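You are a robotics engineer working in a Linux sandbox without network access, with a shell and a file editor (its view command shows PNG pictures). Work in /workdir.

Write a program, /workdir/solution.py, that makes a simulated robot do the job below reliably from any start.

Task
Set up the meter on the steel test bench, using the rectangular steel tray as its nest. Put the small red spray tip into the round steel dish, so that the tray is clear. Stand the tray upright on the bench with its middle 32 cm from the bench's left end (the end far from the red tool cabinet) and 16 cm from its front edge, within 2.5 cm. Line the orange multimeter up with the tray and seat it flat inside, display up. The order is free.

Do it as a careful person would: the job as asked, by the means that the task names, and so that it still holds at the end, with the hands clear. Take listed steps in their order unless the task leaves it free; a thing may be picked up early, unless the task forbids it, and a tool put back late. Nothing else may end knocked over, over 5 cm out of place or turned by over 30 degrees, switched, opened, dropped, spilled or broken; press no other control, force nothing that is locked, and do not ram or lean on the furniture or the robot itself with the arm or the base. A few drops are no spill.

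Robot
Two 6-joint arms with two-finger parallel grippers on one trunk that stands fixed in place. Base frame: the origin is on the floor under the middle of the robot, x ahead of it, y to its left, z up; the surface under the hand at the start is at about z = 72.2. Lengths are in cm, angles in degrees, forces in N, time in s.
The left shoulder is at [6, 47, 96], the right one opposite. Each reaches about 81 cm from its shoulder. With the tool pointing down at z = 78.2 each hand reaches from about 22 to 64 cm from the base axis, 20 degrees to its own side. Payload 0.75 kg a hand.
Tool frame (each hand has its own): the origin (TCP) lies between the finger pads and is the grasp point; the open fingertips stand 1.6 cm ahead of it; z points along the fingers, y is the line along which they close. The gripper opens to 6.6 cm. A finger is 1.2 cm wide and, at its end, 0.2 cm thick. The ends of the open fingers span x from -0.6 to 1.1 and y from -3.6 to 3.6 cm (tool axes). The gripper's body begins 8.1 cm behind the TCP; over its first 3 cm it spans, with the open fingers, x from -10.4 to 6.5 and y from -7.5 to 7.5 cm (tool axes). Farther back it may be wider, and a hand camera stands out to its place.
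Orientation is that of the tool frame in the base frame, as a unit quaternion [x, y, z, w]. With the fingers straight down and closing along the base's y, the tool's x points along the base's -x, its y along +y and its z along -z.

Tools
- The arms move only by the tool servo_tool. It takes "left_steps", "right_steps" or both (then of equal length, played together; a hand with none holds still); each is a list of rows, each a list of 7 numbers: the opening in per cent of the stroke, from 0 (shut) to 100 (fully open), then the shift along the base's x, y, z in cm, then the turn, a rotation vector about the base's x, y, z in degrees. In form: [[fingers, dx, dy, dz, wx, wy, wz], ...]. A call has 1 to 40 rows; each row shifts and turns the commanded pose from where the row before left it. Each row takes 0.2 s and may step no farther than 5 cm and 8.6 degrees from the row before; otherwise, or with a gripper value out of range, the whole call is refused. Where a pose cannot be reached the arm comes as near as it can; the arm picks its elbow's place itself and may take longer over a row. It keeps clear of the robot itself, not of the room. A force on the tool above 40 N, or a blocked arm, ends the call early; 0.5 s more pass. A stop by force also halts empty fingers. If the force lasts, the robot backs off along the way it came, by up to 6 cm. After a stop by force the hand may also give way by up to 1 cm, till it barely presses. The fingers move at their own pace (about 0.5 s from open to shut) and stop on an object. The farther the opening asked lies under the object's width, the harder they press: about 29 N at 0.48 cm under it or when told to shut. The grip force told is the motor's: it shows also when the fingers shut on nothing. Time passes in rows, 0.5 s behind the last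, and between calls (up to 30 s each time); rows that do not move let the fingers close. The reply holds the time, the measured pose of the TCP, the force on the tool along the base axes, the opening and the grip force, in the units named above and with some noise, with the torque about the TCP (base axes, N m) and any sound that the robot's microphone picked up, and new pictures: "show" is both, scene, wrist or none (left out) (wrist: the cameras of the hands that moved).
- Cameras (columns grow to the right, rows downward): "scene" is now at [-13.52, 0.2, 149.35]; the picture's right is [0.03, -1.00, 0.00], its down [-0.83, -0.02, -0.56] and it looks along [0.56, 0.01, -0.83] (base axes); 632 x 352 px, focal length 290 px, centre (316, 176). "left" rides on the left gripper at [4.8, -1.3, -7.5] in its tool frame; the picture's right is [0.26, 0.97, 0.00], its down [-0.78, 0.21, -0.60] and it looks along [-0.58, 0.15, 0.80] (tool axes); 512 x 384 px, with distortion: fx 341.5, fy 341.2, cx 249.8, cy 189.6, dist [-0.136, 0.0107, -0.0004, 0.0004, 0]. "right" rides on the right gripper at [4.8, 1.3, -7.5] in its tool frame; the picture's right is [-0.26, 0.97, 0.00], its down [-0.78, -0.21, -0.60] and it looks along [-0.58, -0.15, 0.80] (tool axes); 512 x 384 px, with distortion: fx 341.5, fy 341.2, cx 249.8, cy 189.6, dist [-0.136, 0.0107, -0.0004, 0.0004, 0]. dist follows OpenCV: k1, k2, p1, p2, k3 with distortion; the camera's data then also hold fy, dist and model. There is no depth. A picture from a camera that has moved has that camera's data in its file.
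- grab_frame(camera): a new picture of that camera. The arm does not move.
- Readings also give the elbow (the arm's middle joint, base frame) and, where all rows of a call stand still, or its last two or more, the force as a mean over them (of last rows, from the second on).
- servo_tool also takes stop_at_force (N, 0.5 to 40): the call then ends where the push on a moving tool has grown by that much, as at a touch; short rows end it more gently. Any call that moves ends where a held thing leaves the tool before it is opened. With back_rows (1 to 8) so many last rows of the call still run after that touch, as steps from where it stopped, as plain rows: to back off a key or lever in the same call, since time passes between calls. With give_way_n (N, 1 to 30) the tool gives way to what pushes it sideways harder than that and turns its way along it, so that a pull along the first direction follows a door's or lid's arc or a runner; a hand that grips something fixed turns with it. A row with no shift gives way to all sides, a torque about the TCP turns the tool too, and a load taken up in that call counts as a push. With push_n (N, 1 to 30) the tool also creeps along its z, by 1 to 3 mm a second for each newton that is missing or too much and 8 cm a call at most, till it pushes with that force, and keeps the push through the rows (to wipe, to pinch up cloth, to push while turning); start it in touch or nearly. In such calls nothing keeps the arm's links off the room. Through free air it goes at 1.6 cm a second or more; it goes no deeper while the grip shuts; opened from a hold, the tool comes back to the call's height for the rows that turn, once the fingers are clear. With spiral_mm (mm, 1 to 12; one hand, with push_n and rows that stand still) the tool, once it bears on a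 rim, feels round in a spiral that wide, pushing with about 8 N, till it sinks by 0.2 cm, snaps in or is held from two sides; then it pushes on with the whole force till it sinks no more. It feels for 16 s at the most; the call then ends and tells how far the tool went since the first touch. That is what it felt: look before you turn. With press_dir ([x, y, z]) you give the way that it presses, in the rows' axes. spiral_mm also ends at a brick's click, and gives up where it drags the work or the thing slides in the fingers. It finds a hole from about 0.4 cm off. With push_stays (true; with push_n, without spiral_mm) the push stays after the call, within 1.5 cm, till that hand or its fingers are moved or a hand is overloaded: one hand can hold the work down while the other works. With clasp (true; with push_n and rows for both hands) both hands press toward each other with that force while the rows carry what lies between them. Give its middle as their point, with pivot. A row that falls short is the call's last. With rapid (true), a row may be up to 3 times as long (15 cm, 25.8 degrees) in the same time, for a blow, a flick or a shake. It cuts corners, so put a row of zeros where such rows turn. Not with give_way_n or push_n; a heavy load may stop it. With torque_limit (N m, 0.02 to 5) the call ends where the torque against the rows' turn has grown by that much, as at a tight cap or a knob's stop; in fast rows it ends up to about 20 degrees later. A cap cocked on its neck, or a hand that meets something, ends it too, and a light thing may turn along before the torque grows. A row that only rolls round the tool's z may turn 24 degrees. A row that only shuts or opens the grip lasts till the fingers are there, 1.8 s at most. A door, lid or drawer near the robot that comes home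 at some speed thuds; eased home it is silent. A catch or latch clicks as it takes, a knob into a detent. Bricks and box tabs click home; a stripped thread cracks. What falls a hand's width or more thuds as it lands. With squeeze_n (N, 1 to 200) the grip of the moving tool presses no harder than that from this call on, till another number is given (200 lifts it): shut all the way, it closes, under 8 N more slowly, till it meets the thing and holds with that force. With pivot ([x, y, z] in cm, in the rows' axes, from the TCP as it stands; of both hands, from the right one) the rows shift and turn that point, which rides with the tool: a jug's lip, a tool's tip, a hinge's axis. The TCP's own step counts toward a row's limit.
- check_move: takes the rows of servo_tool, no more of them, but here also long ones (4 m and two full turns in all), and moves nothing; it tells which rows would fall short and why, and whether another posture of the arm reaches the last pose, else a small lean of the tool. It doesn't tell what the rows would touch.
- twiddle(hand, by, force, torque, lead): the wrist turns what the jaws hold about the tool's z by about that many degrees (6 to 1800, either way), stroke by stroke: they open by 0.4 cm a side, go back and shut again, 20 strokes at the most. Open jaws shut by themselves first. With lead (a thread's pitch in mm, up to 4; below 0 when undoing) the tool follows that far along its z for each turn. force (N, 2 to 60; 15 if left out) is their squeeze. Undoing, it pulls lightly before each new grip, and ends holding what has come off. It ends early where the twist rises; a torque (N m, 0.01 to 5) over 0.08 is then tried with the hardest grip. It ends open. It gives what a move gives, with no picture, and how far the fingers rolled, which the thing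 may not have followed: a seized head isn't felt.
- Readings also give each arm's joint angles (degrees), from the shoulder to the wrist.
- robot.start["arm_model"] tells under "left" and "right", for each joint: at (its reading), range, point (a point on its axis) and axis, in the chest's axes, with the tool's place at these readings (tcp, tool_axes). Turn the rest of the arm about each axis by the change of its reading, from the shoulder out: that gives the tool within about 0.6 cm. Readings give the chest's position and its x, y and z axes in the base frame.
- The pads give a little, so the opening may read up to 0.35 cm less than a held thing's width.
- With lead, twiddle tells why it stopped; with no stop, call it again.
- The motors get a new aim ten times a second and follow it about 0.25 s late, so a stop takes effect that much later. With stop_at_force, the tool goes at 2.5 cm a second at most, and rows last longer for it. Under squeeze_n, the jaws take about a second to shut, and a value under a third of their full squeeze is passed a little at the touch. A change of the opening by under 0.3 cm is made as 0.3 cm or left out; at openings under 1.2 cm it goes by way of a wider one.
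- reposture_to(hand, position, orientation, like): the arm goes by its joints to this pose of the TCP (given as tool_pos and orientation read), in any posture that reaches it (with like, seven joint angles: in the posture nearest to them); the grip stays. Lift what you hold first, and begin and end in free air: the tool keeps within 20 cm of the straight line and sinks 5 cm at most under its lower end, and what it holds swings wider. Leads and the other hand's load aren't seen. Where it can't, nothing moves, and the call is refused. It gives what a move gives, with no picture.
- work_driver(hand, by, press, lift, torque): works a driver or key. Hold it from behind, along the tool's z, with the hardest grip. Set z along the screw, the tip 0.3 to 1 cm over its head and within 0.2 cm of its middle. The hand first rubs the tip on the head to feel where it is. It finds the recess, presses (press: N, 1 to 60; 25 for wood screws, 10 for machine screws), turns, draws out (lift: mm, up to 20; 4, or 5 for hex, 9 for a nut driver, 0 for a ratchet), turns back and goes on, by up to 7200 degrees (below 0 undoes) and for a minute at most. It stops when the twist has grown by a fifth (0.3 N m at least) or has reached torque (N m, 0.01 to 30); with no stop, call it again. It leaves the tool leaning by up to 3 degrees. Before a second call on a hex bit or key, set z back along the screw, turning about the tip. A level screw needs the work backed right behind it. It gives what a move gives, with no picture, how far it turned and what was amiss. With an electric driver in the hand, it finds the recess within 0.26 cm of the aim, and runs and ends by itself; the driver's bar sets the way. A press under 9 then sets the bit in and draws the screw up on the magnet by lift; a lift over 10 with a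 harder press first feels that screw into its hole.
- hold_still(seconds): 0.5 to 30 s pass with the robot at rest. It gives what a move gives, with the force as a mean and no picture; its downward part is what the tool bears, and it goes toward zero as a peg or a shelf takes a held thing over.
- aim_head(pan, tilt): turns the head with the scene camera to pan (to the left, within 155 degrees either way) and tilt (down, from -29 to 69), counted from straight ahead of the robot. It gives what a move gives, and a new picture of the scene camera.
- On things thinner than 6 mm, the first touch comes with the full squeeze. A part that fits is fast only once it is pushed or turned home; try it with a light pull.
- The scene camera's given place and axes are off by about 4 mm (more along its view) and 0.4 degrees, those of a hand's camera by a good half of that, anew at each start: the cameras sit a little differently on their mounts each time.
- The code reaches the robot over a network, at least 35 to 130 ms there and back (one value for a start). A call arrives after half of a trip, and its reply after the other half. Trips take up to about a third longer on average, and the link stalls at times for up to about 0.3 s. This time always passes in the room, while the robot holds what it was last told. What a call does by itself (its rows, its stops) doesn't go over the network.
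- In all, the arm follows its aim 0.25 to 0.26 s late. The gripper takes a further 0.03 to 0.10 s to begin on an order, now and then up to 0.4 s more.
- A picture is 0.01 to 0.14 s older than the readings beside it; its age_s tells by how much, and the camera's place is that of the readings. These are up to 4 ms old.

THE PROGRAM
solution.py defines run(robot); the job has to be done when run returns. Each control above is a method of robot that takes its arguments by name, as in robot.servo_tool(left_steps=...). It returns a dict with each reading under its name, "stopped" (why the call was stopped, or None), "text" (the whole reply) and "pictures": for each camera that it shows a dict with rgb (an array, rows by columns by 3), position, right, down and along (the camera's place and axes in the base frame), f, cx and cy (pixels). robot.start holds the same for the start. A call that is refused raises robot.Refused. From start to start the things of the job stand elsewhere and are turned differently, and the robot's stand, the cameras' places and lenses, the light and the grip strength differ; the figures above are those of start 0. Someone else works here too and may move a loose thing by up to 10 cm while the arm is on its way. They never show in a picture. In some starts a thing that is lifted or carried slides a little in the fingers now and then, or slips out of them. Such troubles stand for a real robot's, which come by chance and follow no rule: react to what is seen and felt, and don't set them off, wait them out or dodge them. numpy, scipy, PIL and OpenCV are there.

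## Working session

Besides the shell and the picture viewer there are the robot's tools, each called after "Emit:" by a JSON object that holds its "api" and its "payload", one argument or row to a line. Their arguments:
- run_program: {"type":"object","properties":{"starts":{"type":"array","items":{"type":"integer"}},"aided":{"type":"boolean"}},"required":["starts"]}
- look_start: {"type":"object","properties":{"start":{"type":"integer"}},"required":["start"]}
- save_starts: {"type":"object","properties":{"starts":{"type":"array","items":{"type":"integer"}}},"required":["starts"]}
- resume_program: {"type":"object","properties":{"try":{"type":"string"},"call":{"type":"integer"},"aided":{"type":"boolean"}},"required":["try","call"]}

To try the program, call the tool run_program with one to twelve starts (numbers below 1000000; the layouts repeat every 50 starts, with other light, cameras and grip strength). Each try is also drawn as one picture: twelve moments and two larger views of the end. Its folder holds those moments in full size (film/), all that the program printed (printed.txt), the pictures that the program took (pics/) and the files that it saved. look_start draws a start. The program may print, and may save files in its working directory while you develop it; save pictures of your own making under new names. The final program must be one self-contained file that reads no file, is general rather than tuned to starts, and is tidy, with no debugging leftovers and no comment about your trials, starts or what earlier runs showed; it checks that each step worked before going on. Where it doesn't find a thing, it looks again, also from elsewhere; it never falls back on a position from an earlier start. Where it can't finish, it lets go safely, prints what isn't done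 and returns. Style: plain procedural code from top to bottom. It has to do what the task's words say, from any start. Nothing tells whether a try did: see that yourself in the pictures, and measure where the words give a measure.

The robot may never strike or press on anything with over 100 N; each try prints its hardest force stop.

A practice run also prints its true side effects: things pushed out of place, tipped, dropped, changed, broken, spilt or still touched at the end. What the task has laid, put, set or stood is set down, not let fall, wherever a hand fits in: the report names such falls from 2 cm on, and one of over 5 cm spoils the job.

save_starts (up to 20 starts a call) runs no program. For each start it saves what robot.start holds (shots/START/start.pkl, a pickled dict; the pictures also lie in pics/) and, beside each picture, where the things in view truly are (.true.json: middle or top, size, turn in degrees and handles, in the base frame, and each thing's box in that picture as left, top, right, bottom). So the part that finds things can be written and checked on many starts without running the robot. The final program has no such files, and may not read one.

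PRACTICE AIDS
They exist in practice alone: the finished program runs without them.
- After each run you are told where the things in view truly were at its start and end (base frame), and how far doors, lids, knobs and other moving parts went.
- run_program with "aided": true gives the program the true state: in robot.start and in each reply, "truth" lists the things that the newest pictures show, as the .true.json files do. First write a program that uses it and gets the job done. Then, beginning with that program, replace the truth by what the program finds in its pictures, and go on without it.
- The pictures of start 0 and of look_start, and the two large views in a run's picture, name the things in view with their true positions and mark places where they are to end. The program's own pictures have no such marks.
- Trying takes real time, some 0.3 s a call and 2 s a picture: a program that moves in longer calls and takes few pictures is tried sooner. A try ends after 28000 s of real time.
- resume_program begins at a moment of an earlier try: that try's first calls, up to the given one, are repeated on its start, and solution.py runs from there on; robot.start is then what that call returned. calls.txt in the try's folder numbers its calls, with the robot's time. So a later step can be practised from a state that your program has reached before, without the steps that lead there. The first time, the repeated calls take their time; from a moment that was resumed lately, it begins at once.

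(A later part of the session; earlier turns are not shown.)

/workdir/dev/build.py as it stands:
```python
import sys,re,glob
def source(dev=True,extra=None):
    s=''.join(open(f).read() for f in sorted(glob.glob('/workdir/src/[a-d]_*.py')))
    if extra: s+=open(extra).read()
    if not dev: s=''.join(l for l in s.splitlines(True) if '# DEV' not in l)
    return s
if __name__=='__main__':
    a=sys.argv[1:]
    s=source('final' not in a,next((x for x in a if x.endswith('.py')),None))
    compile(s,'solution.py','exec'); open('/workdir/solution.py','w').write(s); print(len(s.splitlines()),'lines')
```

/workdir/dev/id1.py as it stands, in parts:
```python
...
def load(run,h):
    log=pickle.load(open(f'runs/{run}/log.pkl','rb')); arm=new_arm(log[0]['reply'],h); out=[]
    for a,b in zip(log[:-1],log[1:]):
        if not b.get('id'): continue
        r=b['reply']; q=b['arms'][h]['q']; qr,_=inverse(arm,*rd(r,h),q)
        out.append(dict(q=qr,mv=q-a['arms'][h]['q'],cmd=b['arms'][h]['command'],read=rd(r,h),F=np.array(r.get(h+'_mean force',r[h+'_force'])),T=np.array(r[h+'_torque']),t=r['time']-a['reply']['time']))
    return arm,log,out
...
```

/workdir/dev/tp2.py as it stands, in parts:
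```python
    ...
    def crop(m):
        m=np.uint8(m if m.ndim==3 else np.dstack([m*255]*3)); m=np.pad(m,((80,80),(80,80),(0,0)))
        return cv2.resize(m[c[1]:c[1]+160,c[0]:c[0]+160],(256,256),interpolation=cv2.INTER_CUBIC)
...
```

View /workdir/viz/final_ends2.png

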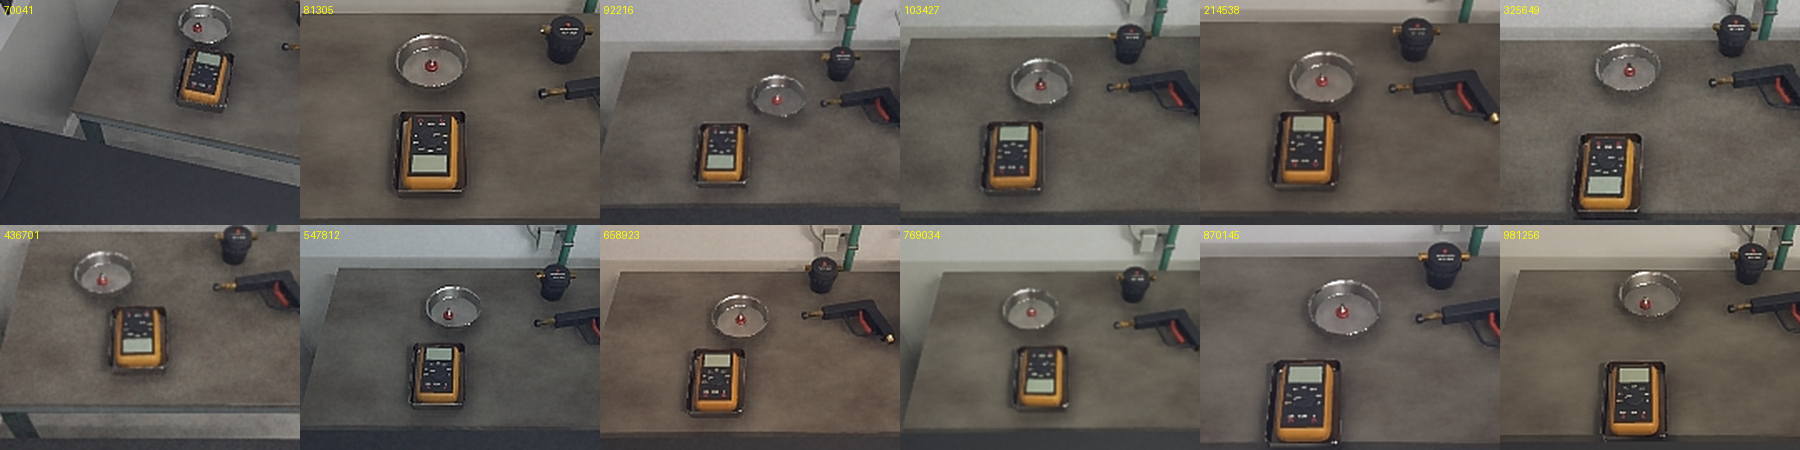

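```bash
cd /workdir; cat > solution.py <<'E'
def run(robot):
    s = robot.start
    print(s["text"][:900])
    for r in (s, robot.servo_tool(left_steps=[[100,0,0,0,0,0,0]]*2, show="scene")):
        print([(t["name"], t["centre"], t["yaw"], t["tilt"], t["foot_top_z"]) for t in r.get("truth", []) if t["name"] == "orange multimeter"])
E
python3 - <<'E'
from PIL import Image, ImageDraw
W=Image.new('RGB',(4*448,336))
for k,n in enumerate(('093_left','093_right','083_scene','101_scene')):
    a=Image.open(f'runs/060_start547812/pics/{n}.png').convert('RGB')
    a=(a.crop((240,130,400,250)) if 'scene' in n else a).resize((448,336),Image.LANCZOS)
    ImageDraw.Draw(a).text((4,4),n,fill=(255,255,0)); W.paste(a,(k*448,0))
W.save('viz/stop.png')
E
```

```text
(no output)
```

Emit:
{"api": "resume_program", "payload": {
  "try": "060_start547812",
  "call": 76,
  "aided": true
}}

```text
start 547812: the program ran to its end; ended at 223 s after 1 calls; force stops 1, the hardest at 40 N; side effects: none; picture: runs/061_start547812/film.png
truly, at the start (base frame, cm): red spray tip middle [37.0, 13.0, 74.0], turned -90.0 degrees; parts dish top [58.1, 1.1, 73.6], turned 2.0 degrees; steel drip tray middle [37.0, 13.0, 73.9], turned -90.0 degrees; the steel test bench top [42.0, 10.0, 72.2], turned -90.0 degrees; orange multimeter middle [31.3, -26.7, 75.0], turned -158.0 degrees; drip tray top [37.0, 13.0, 72.6], turned -90.0 degrees; steel parts dish middle [58.1, 1.1, 74.3], turned 2.0 degrees
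truly, at the end (base frame, cm): red spray tip middle [56.6, 2.6, 75.0], turned -30.0 degrees; parts dish top [58.1, 1.1, 73.6], turned 2.0 degrees; steel drip tray middle [37.0, 4.8, 73.9], turned -90.0 degrees; the steel test bench top [42.0, 10.0, 72.2], turned -90.0 degrees; orange multimeter middle [31.4, -9.2, 75.0], turned -89.0 degrees; drip tray top [37.0, 4.8, 72.6], turned -90.0 degrees; steel parts dish middle [58.1, 1.1, 74.3], turned 2.0 degrees; brass hose nipple middle [27.0, -41.2, 73.9], turned -50.0 degrees; black spray gun middle [50.3, -32.6, 73.8], turned -80.0 degrees; brass hose union middle [41.0, -48.3, 73.7], turned -110.0 degrees; black filter housing middle [67.0, -27.3, 76.6], turned -90.0 degrees
truly, parts that move: motor shaft turns from 0 (shut) to 360 (open) degrees: 0 at the start, 0 to 0 on the way, 0 at the end
time: 221.7
left_tool_pos: [32.3, -4.37, 80.08]
left_orientation: [-0.009, 0.906, -0.422, -0.025]
left_force: [-3.1, 5.2, 1.5]
left_torque: [-0.04, 0.1, -0.16]
left_gripper_width: 6.61
left_grasp_force: 0.0
left_joint angles: [53.2, 41.4, 0.0, 94.7, 87.4, 29.3, -21.2]
left_elbow: [20.6, 27.59, 114.59]
right_tool_pos: [31.15, -12.18, 83.37]
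right_orientation: [-0.016, 0.901, 0.433, 0.0]
right_force: [6.4, 7.4, -4.1]
right_torque: [-0.2, -0.14, -0.25]
right_gripper_width: 6.61
right_grasp_force: 0.0
right_joint angles: [37.1, 21.6, 0.0, 127.7, 96.9, 39.5, -50.6]
right_elbow: [19.19, -36.99, 121.7]
left joints allow a turn about the tool's z of: [150.0, -190.0]
right joints allow a turn about the tool's z of: [220.0, -120.0]
chest position: [-0.02, -0.01, 96.01]
chest axes: [[1.0, 0.0, 0.0], [0.0, 1.0, 0.0], [0.0, 0.0, 1.0]]
head pan, tilt: [-0.1, 56.1]
stops so far: 1, the hardest at 40 N

[('orange multimeter', [31.4, -9.2, 75.0], -90.0, 0, [72.2, 77.8])]
[('orange multimeter', [31.4, -9.2, 75.0], -89.0, 0, [72.2, 77.8])]
```

View /workdir/viz/stop.png

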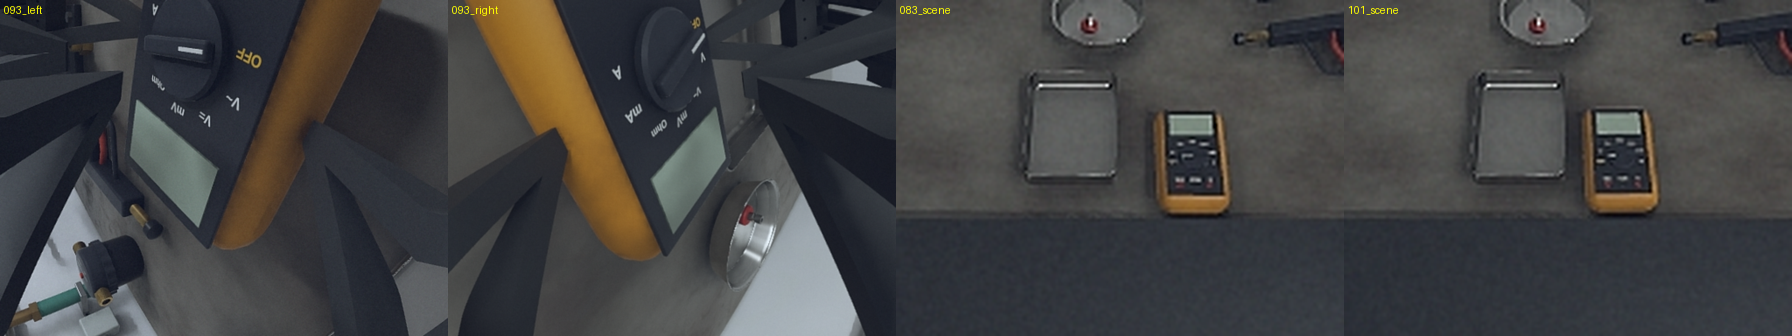

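```bash
cd /workdir; python3 dev/build.py; grep -l "Stopped" runs/0{49,50,51,52,57,58}_*/dev.txt; python3 - <<'E'
import pickle,glob,numpy as np
np.set_printoptions(precision=1,suppress=True,linewidth=200)
rows=[]
for f in sum([glob.glob(f'runs/{r}_*/log.pkl') for r in ('050','051','052','057','058')],[]):
    L=pickle.load(open(f,'rb'))
    ks=[k for k,l in enumerate(L) if l['job']['left']['push'][2]>1]
    if not ks: continue
    k0=ks[0]
    rows.append([np.r_[L[k]['reply']['left_force'],L[k]['reply']['right_force']] for k in range(k0-1,k0+4)])
rows=np.array(rows)
for i,n in enumerate(('squeeze','lift','c1','c2','c3')):
    F=np.linalg.norm(rows[:,i,:3],axis=1); G=np.linalg.norm(rows[:,i,3:],axis=1)
    print(n,'mean',rows[:,i].mean(0),'sd',rows[:,i].std(0),'|L|',np.percentile(F,[5,50,95,100]),'|R|',np.percentile(G,[5,50,95,100]))
E
```

```text
1542 lines
runs/050_start259/dev.txt
runs/058_start351/dev.txtTraceback (most recent call last):
  File "<stdin>", line 6, in <module>
KeyError: 'push'
```

Emit:
{"api": "run_program", "payload": {
  "starts": [547812],
  "aided": true
}}

```text
start 547812: the program ran to its end; ended at 231 s after 80 calls; force stops 0; side effects: none; picture: runs/062_start547812/film.png
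truly, at the start (base frame, cm): red spray tip middle [37.0, 13.0, 74.0], turned -90.0 degrees; parts dish top [58.1, 1.1, 73.6], turned 2.0 degrees; steel drip tray middle [37.0, 13.0, 73.9], turned -90.0 degrees; the steel test bench top [42.0, 10.0, 72.2], turned -90.0 degrees; orange multimeter middle [31.3, -26.7, 75.0], turned -158.0 degrees; drip tray top [37.0, 13.0, 72.6], turned -90.0 degrees; steel parts dish middle [58.1, 1.1, 74.3], turned 2.0 degrees
truly, at the end (base frame, cm): red spray tip middle [56.5, 2.5, 75.0], turned -31.0 degrees; parts dish top [58.1, 1.1, 73.6], turned 2.0 degrees; steel drip tray middle [36.6, 5.1, 73.9], turned -91.0 degrees; the steel test bench top [42.0, 10.0, 72.2], turned -90.0 degrees; orange multimeter middle [36.5, 5.2, 75.4], turned -91.0 degrees; brass hose nipple middle [27.0, -41.2, 73.9], turned -50.0 degrees; motor shaft middle [32.8, -64.4, 83.5], turned to 0.0 degrees (shut 0.0, open 360.0); brass hose union middle [41.0, -48.3, 73.7], turned -110.0 degrees; black spray gun middle [50.3, -32.6, 73.8], turned -80.0 degrees
truly, parts that move: motor shaft turns from 0 (shut) to 360 (open) degrees: 0 at the start, 0 to 0 on the way, 0 at the end
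TTTTTTT Done.
```

```bash
cd /workdir; awk '/carry_meter/{f=1} f' runs/062_start547812/dev.txt | grep -E "carry|#" | cut -c1-200 | head -30; cat > /tmp/forces.py <<'E'
import pickle,glob,numpy as np,sys
np.set_printoptions(precision=1,suppress=True,linewidth=200)
rows=[];names=[]
for f in sum([glob.glob(f'runs/{r}_*/log.pkl') for r in sys.argv[1:]],[]):
    L=pickle.load(open(f,'rb'))
    ks=[k for k,l in enumerate(L) if l['job']['left'].get('push',np.zeros(3))[2]>1]
    if not ks: continue
    k0=ks[0]; names.append(f)
    rows.append([np.r_[L[k]['reply']['left_force'],L[k]['reply']['right_force']] for k in range(k0-1,k0+4)])
rows=np.array(rows)
for i,n in enumerate(('squeeze','lift','c1','c2','c3')):
    F=np.linalg.norm(rows[:,i,:3],axis=1); G=np.linalg.norm(rows[:,i,3:],axis=1)
    print(n,'mean',rows[:,i].mean(0),'sd',rows[:,i].std(0),'|L|',np.percentile(F,[5,50,95,100]),'|R|',np.percentile(G,[5,50,95,100]))
if len(rows)<3: print(rows)
E
python3 /tmp/forces.py 050 051 052 057 058; python3 /tmp/forces.py 062 | tail -6
```

```text
   carry_meter [0.49] {'lost': False, 'left': np.float64(-90.509483317778), 'right': np.float64(94.490516682222)}
   #59 l [0.18 0.01 0.08] [  5.  62. -26.] F18 r [-0.01  0.11  0.09] [  5.  48. -32.] F8
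   #60 l [ 0.11  0.19 -0.17] [ 93.  26. -24.] F5 r [-0.16 -0.17  0.  ] [ 82.  48. -50.] F7
   #61 l [-0.16  0.07 -0.15] [100.  26. -32.] F16 r [ 0.05 -0.18  0.08] [ 91.  46. -60.] F12
   #62 l [-0.05  0.02 -0.06] [102.  26. -33.] F15 r [-0.03 -0.17 -0.11] [ 93.  46. -63.] F11
   #63 l [-0.04 -0.04 -0.04] [100.  26. -32.] F16 r [-0.03 -0.1  -0.04] [ 95.  46. -64.] F5
   #64 r [0.24 0.11 0.03] [ 95.  46. -63.] F12
   #67 l [-0.31 -0.21 -0.03] [ 90.  25. -20.] F16 r [ 0.21 -0.2   0.18] [ 89.  45. -53.] F19
   carry [ 0.05  0.2  -0.07 -3.07  0.    0.  ] width 9.60 tip(56.5 2.5 75.0 -31 0) tray(36.5 5.1 73.9 -91 0) meter(30.2 -11.8 79.1 -85 2)
   #68 l [-0.3  -0.08  0.03] [ 93.  29. -28.] F18 r [-0.11 -0.04 -0.01] [ 90.  42. -47.] F26
   carry [ 0.19  0.05 -0.01 -1.01  0.    0.  ] width 9.59 tip(56.5 2.5 75.0 -31 0) tray(36.5 5.1 73.9 -91 0) meter(32.0 -7.5 79.1 -87 1)
   #69 l [-0.08 -0.11  0.15] [ 93.  33. -33.] F16 r [-0.01 -0.17 -0.1 ] [ 88.  40. -40.] F28
   carry [ 0.03  0.15 -0.03 -0.33  0.    0.  ] width 9.52 tip(56.5 2.5 75.0 -31 0) tray(36.5 5.1 73.9 -91 0) meter(33.4 -3.2 79.1 -88 1)
   #70 l [-0.1  -0.06  0.13] [ 92.  37. -36.] F19 r [-0.26 -0.07 -0.21] [ 83.  38. -32.] F29
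   carry [0.16 0.07 0.04 0.99 0.   0.  ] width 9.53 tip(56.5 2.5 75.0 -31 0) tray(36.5 5.1 73.9 -91 0) meter(35.1 0.9 79.2 -88 2)
   #71 l [-0.   -0.05  0.1 ] [ 89.  41. -40.] F19 r [ 0.04 -0.03 -0.17] [ 78.  36. -22.] F30
   carry [-0.03  0.03  0.03 -0.25  0.    0.  ] width 9.53 tip(56.5 2.5 75.0 -31 0) tray(36.5 5.1 73.9 -91 0) meter(36.5 5.2 79.2 -90 2)
   #72 l [-0.4   0.08 -0.37] [ 92.  41. -43.] F27 r [-0.45  0.13 -0.1 ] [ 83.  36. -28.] F28
   carry [ 0.43 -0.1   0.23  0.08  0.    0.  ] width 9.56 tip(56.5 2.5 75.0 -31 0) tray(36.5 5.1 73.9 -91 0) meter(37.1 5.0 77.3 -91 4)
   #73 l [-0.09 -0.03 -0.15] [ 94.  41. -46.] F16 r [-0.24 -0.03 -0.16] [ 83.  36. -29.] F27
   carry [0.16 0.04 0.16 0.65 0.   0.  ] width 9.54 tip(56.5 2.5 75.0 -31 0) tray(36.6 5.1 73.9 -91 0) meter(36.8 5.1 76.3 -90 3)
   #74 l [ 0.08 -0.05  0.21] [ 94.  41. -47.] F24 r [ 0.02 -0.07  0.05] [ 85.  36. -30.] F13
   carry [-0.07  0.07 -0.13  0.31  0.    0.  ] width 9.52 tip(56.5 2.5 75.0 -31 0) tray(36.6 5.1 73.9 -91 0) meter(36.5 5.1 75.4 -90 0)
   #75 l [0.12 0.06 0.17] [ 93.  42. -47.] F17 r [-0.05 -0.01  0.2 ] [ 85.  37. -31.] F20
   #76 l [0.13 0.05 0.26] [ 84.  45. -37.] F17 r [-0.09 -0.05  0.24] [ 77.  39. -24.] F18
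   #77 l [0.08 0.08 0.27] [ 0. 88.  8.] F8 r [-0.15 -0.03  0.29] [-1. 91. 17.] F9
   #79 l [-0.15 -0.03  0.19] [ 0. 69.  3.] F15
   #80 l [-0.04  0.01  0.16] [ 0. 88.  7.] F9
squeeze mean [ -2.1  16.4  -0.6  -2.8 -16.4   0.3] sd [3.4 4.1 1.7 2.9 2.1 2.1] |L| [10.5 17.2 23.9 28.6] |R| [13.7 16.9 21.  24.9]
lift mean [  9.8  -0.4 -12.1   9.   -6.7 -14.9] sd [2.8 3.8 2.3 3.2 2.3 3.1] |L| [13.4 16.6 19.3 20.9] |R| [16.8 19.2 22.9 23.3]
c1 mean [ 11.1  -1.5 -13.3  -9.8 -24.6   4.6] sd [1.7 2.7 1.3 2.8 4.2 1.7] |L| [15.4 17.4 20.2 23.1] |R| [25.6 27.6 29.7 30.2]
c2 mean [ 11.5  -0.3 -13.3  -9.9 -25.3   4.4] sd [1.9 2.4 1.3 3.2 4.6 2. ] |L| [15.3 17.7 20.4 22.7] |R| [25.9 28.2 30.6 30.8]
c3 mean [ 11.4   1.5 -13.7 -10.3 -26.6   4.3] sd [2.3 1.7 1.1 2.3 3.7 1.8] |L| [16.2 18.2 20.7 21.2] |R| [26.9 29.1 32.1 32.6]
c3 mean [ 11.7  -0.1 -15.6 -10.  -27.4   4.4] sd [0. 0. 0. 0. 0. 0.] |L| [19.5 19.5 19.5 19.5] |R| [29.5 29.5 29.5 29.5]
[[[  0.6  10.9  -3.3  -3.1 -17.3   3.6]
  [  7.5  -1.2 -15.   11.8  -7.7 -12.9]
  [ 10.9  -4.  -13.9  -8.7 -24.2   5.2]
  [  8.    1.7 -14.8 -10.4 -26.4   4.5]
  [ 11.7  -0.1 -15.6 -10.  -27.4   4.4]]]
```

```bash
cd /workdir; cat > solution.py <<'E'
def run(robot):
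    s = robot.start
    print(s["text"][:800])
    for r in (s, robot.hold_still(seconds=1.0)):
        print(r["left_tool_pos"], r["right_tool_pos"], r["left_force"], r["right_force"])
        print([(t["name"], t["centre"], t["yaw"], t["tilt"], t["foot_top_z"]) for t in r.get("truth", []) if t["name"] == "orange multimeter"])
E
python3 - <<'E'
import pickle
L=pickle.load(open('runs/062_start547812/log.pkl','rb'))
for k in (66,67,68):
    r=L[k]['reply']; print(k,r['time'],*[(r[h+'_tool_pos'],r[h+'_joint angles']) for h in ('left','right')])
L=pickle.load(open('runs/058_start351/log.pkl','rb'))
for k in (42,43):
    r=L[k]['reply']; print(k,r['time'],*[(r[h+'_tool_pos'],r[h+'_force']) for h in ('left','right')])
E
ls runs/060_start547812/film; grep -B3 -A3 Stopped runs/050_start259/dev.txt | cut -c1-220
```

```text
66 194.5 ([29.72, -7.51, 78.76], [58.3, 44.6, 0.0, 93.0, 100.6, 25.5, -31.8]) ([30.44, -15.79, 78.78], [30.9, 29.2, 0.0, 129.5, 95.2, 45.7, -63.3])
67 197.1 ([30.02, -7.31, 83.02], [57.9, 38.8, 0.0, 93.9, 90.0, 25.1, -20.4]) ([30.29, -15.6, 82.92], [31.6, 20.9, 0.0, 130.7, 89.1, 44.7, -53.2])
68 199.8 ([32.01, -3.02, 82.93], [52.7, 35.8, 0.0, 100.5, 93.3, 29.1, -27.7]) ([31.86, -11.34, 83.06], [36.5, 24.3, 0.0, 123.1, 90.2, 41.7, -47.6])
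42 113.8 ([39.44, -6.4, 78.63], [-7.2, 22.5, 3.7]) ([38.1, -14.65, 78.24], [-2.8, -16.6, -2.4])
43 115.8 ([38.78, -6.25, 78.58], [2.7, -3.8, -0.8]) ([38.3, -14.13, 80.84], [-3.8, -3.5, 5.4])
00_0s.png
01_23s.png
02_42s.png
03_66s.png
04_84s.png
05_111s.png
06_122s.png
07_154s.png
08_182s.png
09_209s.png
10_245s.png
11_287s.png
   #36 l [-0.03  0.04  0.25] [ 15.  17. -23.] F10
   tip width 2.63
   see_dish [46.68 20.35] 0.3580254
Stopped: stopped in row 7 (left hand): the held thing left the tool; the commanded pose is now the measured one
   tip width 0.0
   #39 l [0.2  0.02 0.57] [ 20.  30. -35.] F21
   tip [64.5  9. ] 6.082076
```

Emit:
{"api": "resume_program", "payload": {
  "try": "060_start547812",
  "call": 75,
  "aided": true
}}

```text
start 547812: the program ran to its end; ended at 221 s after 1 calls; force stops 0; side effects: multimeter is still touched; picture: runs/063_start547812/film.png
truly, at the start (base frame, cm): red spray tip middle [37.0, 13.0, 74.0], turned -90.0 degrees; parts dish top [58.1, 1.1, 73.6], turned 2.0 degrees; steel drip tray middle [37.0, 13.0, 73.9], turned -90.0 degrees; the steel test bench top [42.0, 10.0, 72.2], turned -90.0 degrees; orange multimeter middle [31.3, -26.7, 75.0], turned -158.0 degrees; drip tray top [37.0, 13.0, 72.6], turned -90.0 degrees; steel parts dish middle [58.1, 1.1, 74.3], turned 2.0 degrees
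truly, at the end (base frame, cm): red spray tip middle [56.6, 2.6, 75.0], turned -30.0 degrees; parts dish top [58.1, 1.1, 73.6], turned 2.0 degrees; steel drip tray middle [37.0, 4.8, 73.9], turned -90.0 degrees; the steel test bench top [42.0, 10.0, 72.2], turned -90.0 degrees; orange multimeter middle [31.2, -11.8, 79.1], turned -91.0 degrees; drip tray top [37.0, 4.8, 72.6], turned -90.0 degrees; brass hose nipple middle [27.0, -41.2, 73.9], turned -50.0 degrees; steel parts dish middle [58.1, 1.1, 74.3], turned 2.0 degrees; black spray gun middle [50.3, -32.6, 73.8], turned -80.0 degrees; brass hose union middle [41.0, -48.3, 73.7], turned -110.0 degrees; black filter housing middle [67.0, -27.3, 76.6], turned -90.0 degrees
truly, parts that move: motor shaft turns from 0 (shut) to 360 (open) degrees: 0 at the start, 0 to 0 on the way, 0 at the end
time: 219.5
left_tool_pos: [31.82, -7.39, 82.19]
left_orientation: [0.001, 0.901, -0.433, -0.012]
left_force: [6.3, 2.4, -15.3]
left_torque: [0.44, -0.19, 0.39]
left_gripper_width: 6.61
left_grasp_force: 0.2
left_joint angles: [55.9, 41.5, 0.0, 89.8, 83.6, 27.4, -15.6]
left_elbow: [19.6, 26.89, 114.49]
right_tool_pos: [30.41, -15.53, 83.29]
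right_orientation: [-0.015, 0.902, 0.432, 0.001]
right_force: [8.1, -8.2, -11.5]
right_torque: [-0.2, 0.16, -0.01]
right_gripper_width: 6.61
right_grasp_force: 0.0
right_joint angles: [32.8, 19.0, 0.0, 133.3, 96.4, 41.7, -54.8]
right_elbow: [18.99, -38.59, 122.4]
left joints allow a turn about the tool's z of: [160.0, -190.0]
right joints allow a turn about the tool's z of: [230.0, -120.0]
chest position: [-0.02, -0.01, 96.01]
chest axes: [[1.0, 0.0, 0.
[31.82, -7.39, 82.19] [30.41, -15.53, 83.29] [6.3, 2.4, -15.3] [8.1, -8.2, -11.5]
[('orange multimeter', [31.2, -11.8, 79.1], -91.0, 5, [75.8, 82.4])]
[31.81, -7.39, 82.29] [30.38, -15.54, 83.3] [6.5, 3.7, -16.6] [7.8, -8.8, -11.4]
[('orange multimeter', [31.2, -11.8, 79.1], -91.0, 5, [75.8, 82.4])]
```

```bash
cd /workdir; cp dev/final_v1.py solution.py
```

```text
(no output)
```

```bash
cd /workdir; cmp solution.py runs/059_start40/solution.py && cmp solution.py runs/060_start547812/solution.py && echo "identical to tested file"; grep -c DEV solution.py
```

```text
identical to tested file
0
```

Emit:
{"api": "run_program", "payload": {
  "starts": [12002,23109,34213,45318,56420,67524,78632,89744]
}}

```text
start 12002: the program ran to its end; ended at 194 s after 70 calls; force stops 0; side effects: none; picture: runs/064_start12002/film.png
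truly, at the start (base frame, cm): red spray tip middle [39.8, 22.0, 74.0], turned -90.0 degrees; parts dish top [59.8, 7.0, 73.6], turned -90.0 degrees; steel drip tray middle [39.8, 22.0, 73.9], turned -90.0 degrees; the steel test bench top [37.0, 15.0, 72.2], turned -90.0 degrees; orange multimeter middle [28.1, -8.9, 75.0], turned 38.0 degrees; drip tray top [39.8, 22.0, 72.6], turned -90.0 degrees; steel parts dish middle [59.8, 7.0, 74.3], turned -90.0 degrees; black spray gun middle [53.1, -23.7, 73.8], turned -80.0 degrees; brass hose nipple middle [22.0, -36.2, 73.9], turned -50.0 degrees; black filter housing middle [69.8, -18.3, 76.6], turned -90.0 degrees; brass hose union middle [43.8, -39.4, 73.7], turned -110.0 degrees
truly, at the end (base frame, cm): red spray tip middle [59.7, 7.1, 75.0], turned -26.0 degrees; parts dish top [59.8, 7.0, 73.6], turned -90.0 degrees; steel drip tray middle [31.9, 9.8, 73.9], turned -88.0 degrees; the steel test bench top [37.0, 15.0, 72.2], turned -90.0 degrees; orange multimeter middle [31.2, 9.7, 75.4], turned 91.0 degrees; motor shaft middle [27.8, -59.4, 83.5], turned to 0.0 degrees (shut 0.0, open 360.0); brass hose nipple middle [22.0, -36.2, 73.9], turned -50.0 degrees; brass hose union middle [43.8, -39.4, 73.7], turned -110.0 degrees; speed dial of the drive middle [67.5, -59.6, 113.9], turned to 0.0 degrees (shut 0.0, open 240.0)
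truly, parts that move: motor shaft turns from 0 (shut) to 360 (open) degrees: 0 at the start, 0 to 0 on the way, 0 at the end; speed dial of the drive turns from 0 (shut) to 240 (open) degrees: 0 at the start, 0 to 0 on the way, 0 at the end; run key of the drive slides from 0 (shut) to 4 (open) mm: -0 at the start, -0 to -0 on the way, -0 at the end
Done.

start 23109: the program ran to its end; ended at 225 s after 76 calls; force stops 0; side effects: none; picture: runs/064_start23109/film.png
truly, at the start (base frame, cm): red spray tip middle [42.0, 20.7, 74.0], turned -90.0 degrees; parts dish top [62.6, 14.0, 73.6], turned 160.0 degrees; steel drip tray middle [42.0, 20.7, 73.9], turned -90.0 degrees; the steel test bench top [47.0, 10.0, 72.2], turned -90.0 degrees; orange multimeter middle [33.7, -18.1, 75.0], turned -53.0 degrees; drip tray top [42.0, 20.7, 72.6], turned -90.0 degrees; steel parts dish middle [62.6, 14.0, 74.3], turned 160.0 degrees
truly, at the end (base frame, cm): red spray tip middle [63.3, 14.0, 75.0], turned -55.0 degrees; parts dish top [62.6, 14.0, 73.6], turned 160.0 degrees; steel drip tray middle [42.1, 5.2, 73.9], turned -89.0 degrees; the steel test bench top [47.0, 10.0, 72.2], turned -90.0 degrees; orange multimeter middle [42.2, 5.3, 75.4], turned -90.0 degrees; brass hose nipple middle [32.0, -41.2, 73.9], turned -50.0 degrees; motor shaft middle [37.8, -64.4, 83.5], turned to 0.0 degrees (shut 0.0, open 360.0); brass hose union middle [46.0, -40.6, 73.7], turned -110.0 degrees
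truly, parts that move: motor shaft turns from 0 (shut) to 360 (open) degrees: 0 at the start, 0 to 0 on the way, 0 at the end
Done.

start 34213: the program ran to its end; ended at 163 s after 60 calls; force stops 0; side effects: none; picture: runs/064_start34213/film.png
truly, at the start (base frame, cm): red spray tip middle [40.2, 22.0, 74.0], turned -90.0 degrees; parts dish top [56.3, 4.3, 73.6], turned 105.0 degrees; steel drip tray middle [40.2, 22.0, 73.9], turned -90.0 degrees; the steel test bench top [42.0, 15.0, 72.2], turned -90.0 degrees; orange multimeter middle [31.0, -12.3, 75.0], turned 78.0 degrees; drip tray top [40.2, 22.0, 72.6], turned -90.0 degrees; steel parts dish middle [56.3, 4.3, 74.3], turned 105.0 degrees; brass hose nipple middle [27.0, -36.2, 73.9], turned -50.0 degrees; black spray gun middle [53.5, -23.7, 73.8], turned -80.0 degrees; brass hose union middle [44.2, -39.4, 73.7], turned -110.0 degrees; drive isolator middle [73.6, -11.1, 120.9], turned to 0.0 degrees (shut 0.0, open 90.0); black filter housing middle [70.2, -18.3, 76.6], turned -90.0 degrees
truly, at the end (base frame, cm): red spray tip middle [56.7, 3.9, 75.0], turned -20.0 degrees; parts dish top [56.3, 4.3, 73.6], turned 105.0 degrees; steel drip tray middle [36.8, 9.3, 73.9], turned -90.0 degrees; the steel test bench top [42.0, 15.0, 72.2], turned -90.0 degrees; orange multimeter middle [36.6, 9.3, 75.4], turned 89.0 degrees; motor shaft middle [32.8, -59.4, 83.5], turned to 0.0 degrees (shut 0.0, open 360.0); brass hose nipple middle [27.0, -36.2, 73.9], turned -50.0 degrees; brass hose union middle [44.2, -39.4, 73.7], turned -110.0 degrees
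truly, parts that move: drive isolator turns from 0 (shut) to 90 (open) degrees: 0 at the start, 0 to 0 on the way, 0 at the end; motor shaft turns from 0 (shut) to 360 (open) degrees: 0 at the start, 0 to 0 on the way, 0 at the end
Done.

start 45318: the program ran to its end; ended at 233 s after 83 calls; force stops 0; side effects: none; picture: runs/064_start45318/film.png
truly, at the start (base frame, cm): red spray tip middle [42.0, 20.5, 74.0], turned -90.0 degrees; parts dish top [63.6, 8.9, 73.6], turned -4.0 degrees; steel drip tray middle [42.0, 20.5, 73.9], turned -90.0 degrees; the steel test bench top [47.0, 10.0, 72.2], turned -90.0 degrees; orange multimeter middle [34.4, -15.3, 75.0], turned -89.0 degrees; drip tray top [42.0, 20.5, 72.6], turned -90.0 degrees; steel parts dish middle [63.6, 8.9, 74.3], turned -4.0 degrees
truly, at the end (base frame, cm): parts dish top [63.6, 8.9, 73.6], turned -4.0 degrees; steel drip tray middle [41.7, 5.1, 73.9], turned -91.0 degrees; the steel test bench top [47.0, 10.0, 72.2], turned -90.0 degrees; orange multimeter middle [41.8, 5.1, 75.4], turned -91.0 degrees; brass hose nipple middle [32.0, -41.2, 73.9], turned -50.0 degrees; motor shaft middle [37.8, -64.4, 83.5], turned to 0.0 degrees (shut 0.0, open 360.0); brass hose union middle [46.0, -40.8, 73.7], turned -110.0 degrees
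truly, parts that move: motor shaft turns from 0 (shut) to 360 (open) degrees: 0 at the start, 0 to 0 on the way, 0 at the end
Done.

start 56420: the program ran to its end; ended at 120 s after 48 calls; force stops 0; side effects: none; picture: runs/064_start56420/film.png
truly, at the start (base frame, cm): red spray tip middle [37.0, 20.0, 74.0], turned -90.0 degrees; parts dish top [56.1, -2.6, 73.6], turned -13.0 degrees; steel drip tray middle [37.0, 20.0, 73.9], turned -90.0 degrees; the steel test bench top [42.0, 10.0, 72.2], turned -90.0 degrees; orange multimeter middle [30.7, -9.9, 75.0], turned -88.0 degrees; drip tray top [37.0, 20.0, 72.6], turned -90.0 degrees; steel parts dish middle [56.1, -2.6, 74.3], turned -13.0 degrees
truly, at the end (base frame, cm): red spray tip middle [56.6, -1.8, 75.0], turned -107.0 degrees; parts dish top [56.1, -2.6, 73.6], turned -13.0 degrees; steel drip tray middle [37.2, 4.9, 73.9], turned -90.0 degrees; the steel test bench top [42.0, 10.0, 72.2], turned -90.0 degrees; orange multimeter middle [37.0, 4.9, 75.4], turned -89.0 degrees; brass hose nipple middle [27.0, -41.2, 73.9], turned -50.0 degrees; motor shaft middle [32.8, -64.4, 83.5], turned to 0.0 degrees (shut 0.0, open 360.0); brass hose union middle [41.0, -41.3, 73.7], turned -110.0 degrees; black spray gun middle [50.3, -25.6, 73.8], turned -80.0 degrees
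truly, parts that move: motor shaft turns from 0 (shut) to 360 (open) degrees: 0 at the start, 0 to 0 on the way, 0 at the end
Done.

start 67524: the program ran to its end; ended at 154 s after 57 calls; force stops 0; side effects: none; picture: runs/064_start67524/film.png
truly, at the start (base frame, cm): red spray tip middle [42.0, 13.5, 74.0], turned -90.0 degrees; parts dish top [62.1, 3.9, 73.6], turned 77.0 degrees; steel drip tray middle [42.0, 13.5, 73.9], turned -90.0 degrees; the steel test bench top [47.0, 10.0, 72.2], turned -90.0 degrees; orange multimeter middle [37.9, -9.9, 75.0], turned 88.0 degrees; drip tray top [42.0, 13.5, 72.6], turned -90.0 degrees
truly, at the end (base frame, cm): red spray tip middle [61.5, 4.7, 75.0], turned -35.0 degrees; parts dish top [62.1, 3.9, 73.6], turned 77.0 degrees; steel drip tray middle [41.9, 5.0, 73.9], turned -90.0 degrees; the steel test bench top [47.0, 10.0, 72.2], turned -90.0 degrees; orange multimeter middle [41.7, 5.1, 75.4], turned 89.0 degrees; brass hose nipple middle [32.0, -41.2, 73.9], turned -50.0 degrees; motor shaft middle [37.8, -64.4, 83.5], turned to 0.0 degrees (shut 0.0, open 360.0); brass hose union middle [46.0, -47.8, 73.7], turned -110.0 degrees
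truly, parts that move: motor shaft turns from 0 (shut) to 360 (open) degrees: 0 at the start, 0 to 0 on the way, 0 at the end
Done.

start 78632: the program ran to its end; ended at 151 s after 58 calls; force stops 0; side effects: none; picture: runs/064_start78632/film.png
truly, at the start (base frame, cm): red spray tip middle [44.2, 22.0, 74.0], turned -90.0 degrees; parts dish top [62.3, 4.4, 73.6], turned -64.0 degrees; steel drip tray middle [44.2, 22.0, 73.9], turned -90.0 degrees; the steel test bench top [47.0, 15.0, 72.2], turned -90.0 degrees; orange multimeter middle [31.7, -12.3, 75.0], turned 91.0 degrees; drip tray top [44.2, 22.0, 72.6], turned -90.0 degrees; brass hose nipple middle [32.0, -36.2, 73.9], turned -50.0 degrees
truly, at the end (base frame, cm): red spray tip middle [61.3, 5.8, 75.0], turned -50.0 degrees; parts dish top [62.3, 4.4, 73.6], turned -64.0 degrees; steel drip tray middle [41.8, 10.1, 73.9], turned -90.0 degrees; the steel test bench top [47.0, 15.0, 72.2], turned -90.0 degrees; orange multimeter middle [41.8, 10.2, 75.4], turned 90.0 degrees; motor shaft middle [37.8, -59.4, 83.5], turned to 0.0 degrees (shut 0.0, open 360.0); brass hose nipple middle [32.0, -36.2, 73.9], turned -50.0 degrees; brass hose union middle [48.2, -39.4, 73.7], turned -110.0 degrees
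truly, parts that move: motor shaft turns from 0 (shut) to 360 (open) degrees: 0 at the start, 0 to 0 on the way, 0 at the end
Done.

start 89744: the program ran to its end; ended at 316 s after 115 calls; force stops 0; side effects: none; picture: runs/064_start89744/film.png
truly, at the start (base frame, cm): red spray tip middle [42.0, 21.7, 74.0], turned -90.0 degrees; parts dish top [63.1, 17.2, 73.6], turned -97.0 degrees; steel drip tray middle [42.0, 21.7, 73.9], turned -90.0 degrees; the steel test bench top [47.0, 10.0, 72.2], turned -90.0 degrees; orange multimeter middle [37.7, -12.4, 75.0], turned -5.0 degrees; drip tray top [42.0, 21.7, 72.6], turned -90.0 degrees; steel parts dish middle [63.1, 17.2, 74.3], turned -97.0 degrees; black spray gun middle [55.3, -24.0, 73.8], turned -80.0 degrees; brass hose nipple middle [32.0, -41.2, 73.9], turned -50.0 degrees; brass hose union middle [46.0, -39.7, 73.7], turned -110.0 degrees
truly, at the end (base frame, cm): red spray tip middle [61.8, 18.4, 75.0], turned -68.0 degrees; parts dish top [63.1, 17.2, 73.6], turned -97.0 degrees; steel drip tray middle [42.2, 4.7, 73.9], turned -90.0 degrees; the steel test bench top [47.0, 10.0, 72.2], turned -90.0 degrees; orange multimeter middle [42.3, 4.8, 75.4], turned -89.0 degrees; brass hose nipple middle [32.0, -41.2, 73.9], turned -50.0 degrees; motor shaft middle [37.8, -64.4, 83.5], turned to 0.0 degrees (shut 0.0, open 360.0); brass hose union middle [46.0, -39.7, 73.7], turned -110.0 degrees
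truly, parts that move: motor shaft turns from 0 (shut) to 360 (open) degrees: 0 at the start, 0 to 0 on the way, 0 at the end
Done.
```

```bash
cd /workdir; python3 - <<'E'
from PIL import Image, ImageDraw
import glob
S=[12002,23109,34213,45318,56420,67524,78632,89744]
W=Image.new('RGB',(8*240,5*190))
def put(f,s,c,r):
    a=Image.open(f).convert('RGB').crop((235,85,395,212)).resize((240,190),Image.LANCZOS)
    ImageDraw.Draw(a).text((4,4),'%d %s'%(s,f.split('/')[-1][:3]),fill=(255,255,0)); W.paste(a,(c*240,r*190))
for i,s in enumerate(S):
    L=[l.split() for l in open(f'runs/064_start{s}/calls.txt')]
    idx=[k for k,l in enumerate(L) if 'aim_head' in l]
    print(s,[b-a-1 for a,b in zip(idx,idx[1:]+[len(L)])],{l[3] for l in L})
    put(sorted(glob.glob(f'runs/064_start{s}/pics/*scene*.png'))[-1],s,i,0)
for r,s in ((1,45318),(3,89744)):
    fs=sorted(glob.glob(f'runs/064_start{s}/pics/*scene*.png'))[-16:]
    for j,f in enumerate(fs): put(f,s,j%8,r+j//8)
    print([f.split('/')[-1][:-4] for f in sorted(glob.glob(f'runs/064_start{s}/pics/*.png'))])
W.save('viz/final_ends3.png')
E
```

```text
12002 [7, 7, 9, 16, 22, 2] {'servo_tool', 'aim_head'}
23109 [3, 7, 7, 7, 9, 13, 19, 2] {'servo_tool', 'aim_head'}
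34213 [3, 7, 9, 13, 19, 2] {'servo_tool', 'aim_head'}
45318 [7, 7, 9, 13, 9, 7, 20, 2] {'servo_tool', 'aim_head'}
56420 [9, 13, 19, 2] {'servo_tool', 'aim_head'}
67524 [7, 9, 13, 20, 2] {'servo_tool', 'aim_head'}
78632 [7, 9, 13, 21, 2] {'servo_tool', 'aim_head'}
89744 [7, 7, 7, 7, 9, 13, 24, 9, 19, 2] {'servo_tool', 'aim_head'}
['000_left', '000_right', '000_scene', '002_scene', '003_right', '005_right', '005_scene', '013_scene', '014_right', '016_right', '016_scene', '024_scene', '025_left', '027_left', '038_scene', '039_left', '041_left', '042_left', '047_scene', '048_scene', '049_scene', '052_left', '055_scene', '056_left', '058_left', '068_scene', '069_right', '070_right', '070_scene', '077_scene', '078_left', '078_right', '079_left', '079_right', '081_left', '081_right', '087_left', '087_right', '092_left', '092_right', '093_left', '093_right', '095_left', '095_right', '102_scene', '103_left']
['000_left', '000_right', '000_scene', '002_scene', '003_right', '005_right', '005_scene', '013_scene', '014_right', '016_right', '016_scene', '024_scene', '025_right', '027_right', '027_scene', '035_scene', '036_left', '038_left', '038_scene', '046_scene', '047_left', '049_left', '059_scene', '060_left', '061_left', '063_left', '067_scene', '068_scene', '069_scene', '072_left', '075_scene', '076_left', '076_right', '077_left', '077_right', '079_left', '079_right', '085_left', '085_right', '090_left', '090_right', '104_scene', '105_left', '106_left', '116_scene', '117_left', '117_right', '118_left', '118_right', '119_left', '119_right', '126_left', '126_right', '131_left', '131_right', '132_left', '132_right', '138_scene', '139_left']
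```

View /workdir/viz/final_ends3.png

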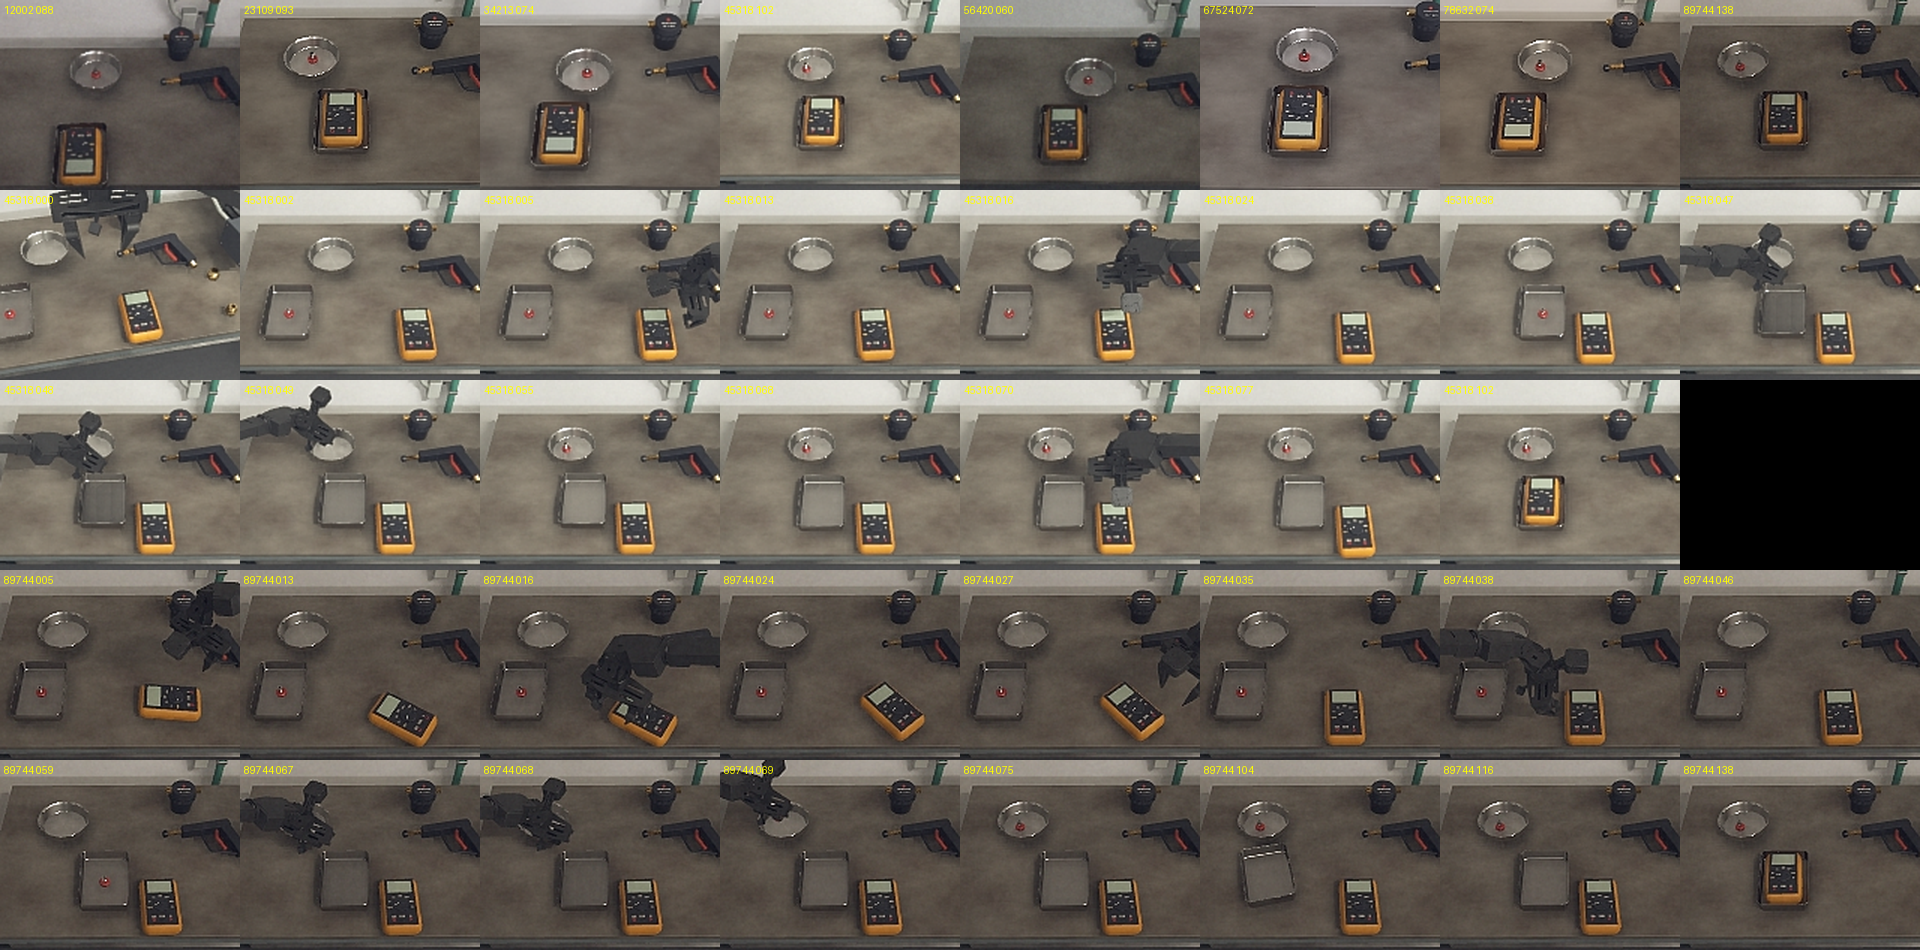

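```bash
cd /workdir; python3 - <<'E'
from PIL import Image, ImageDraw
F=['076_left','077_left','079_left','085_left','090_left','076_right','077_right','079_right','085_right','090_right','117_left','118_left','119_left','126_left','131_left']
W=Image.new('RGB',(5*384,3*288))
for k,n in enumerate(F):
    a=Image.open(f'runs/064_start89744/pics/{n}.png').convert('RGB').resize((384,288))
    ImageDraw.Draw(a).text((4,4),n,fill=(255,255,0)); W.paste(a,(k%5*384,k//5*288))
W.save('viz/tray_moved.png')
E
sed -n 56,84p runs/064_start89744/calls.txt | tr '\n' ';'; ls runs/064_start89744/film
```

```text
56 172.8 s servo_tool;57 176.7 s servo_tool;58 177.8 s aim_head;59 185.4 s servo_tool;60 190.7 s servo_tool;61 192.6 s servo_tool;62 194.2 s servo_tool;63 195.4 s servo_tool;64 196.8 s servo_tool;65 197.8 s servo_tool;66 198.8 s servo_tool;67 201.4 s servo_tool;68 203.9 s servo_tool;69 205.9 s servo_tool;70 207.9 s servo_tool;71 209.9 s servo_tool;72 211.7 s servo_tool;73 214.1 s servo_tool;74 216.1 s servo_tool;75 218.3 s servo_tool;76 220.6 s servo_tool;77 222.3 s servo_tool;78 223.5 s servo_tool;79 224.7 s servo_tool;80 225.9 s servo_tool;81 227.5 s servo_tool;82 231.7 s servo_tool;83 232.8 s aim_head;84 239.2 s servo_tool;00_0s.png
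01_26s.png
02_49s.png
03_70s.png
04_92s.png
05_117s.png
06_131s.png
07_164s.png
08_178s.png
09_226s.png
10_259s.png
11_316s.png
```

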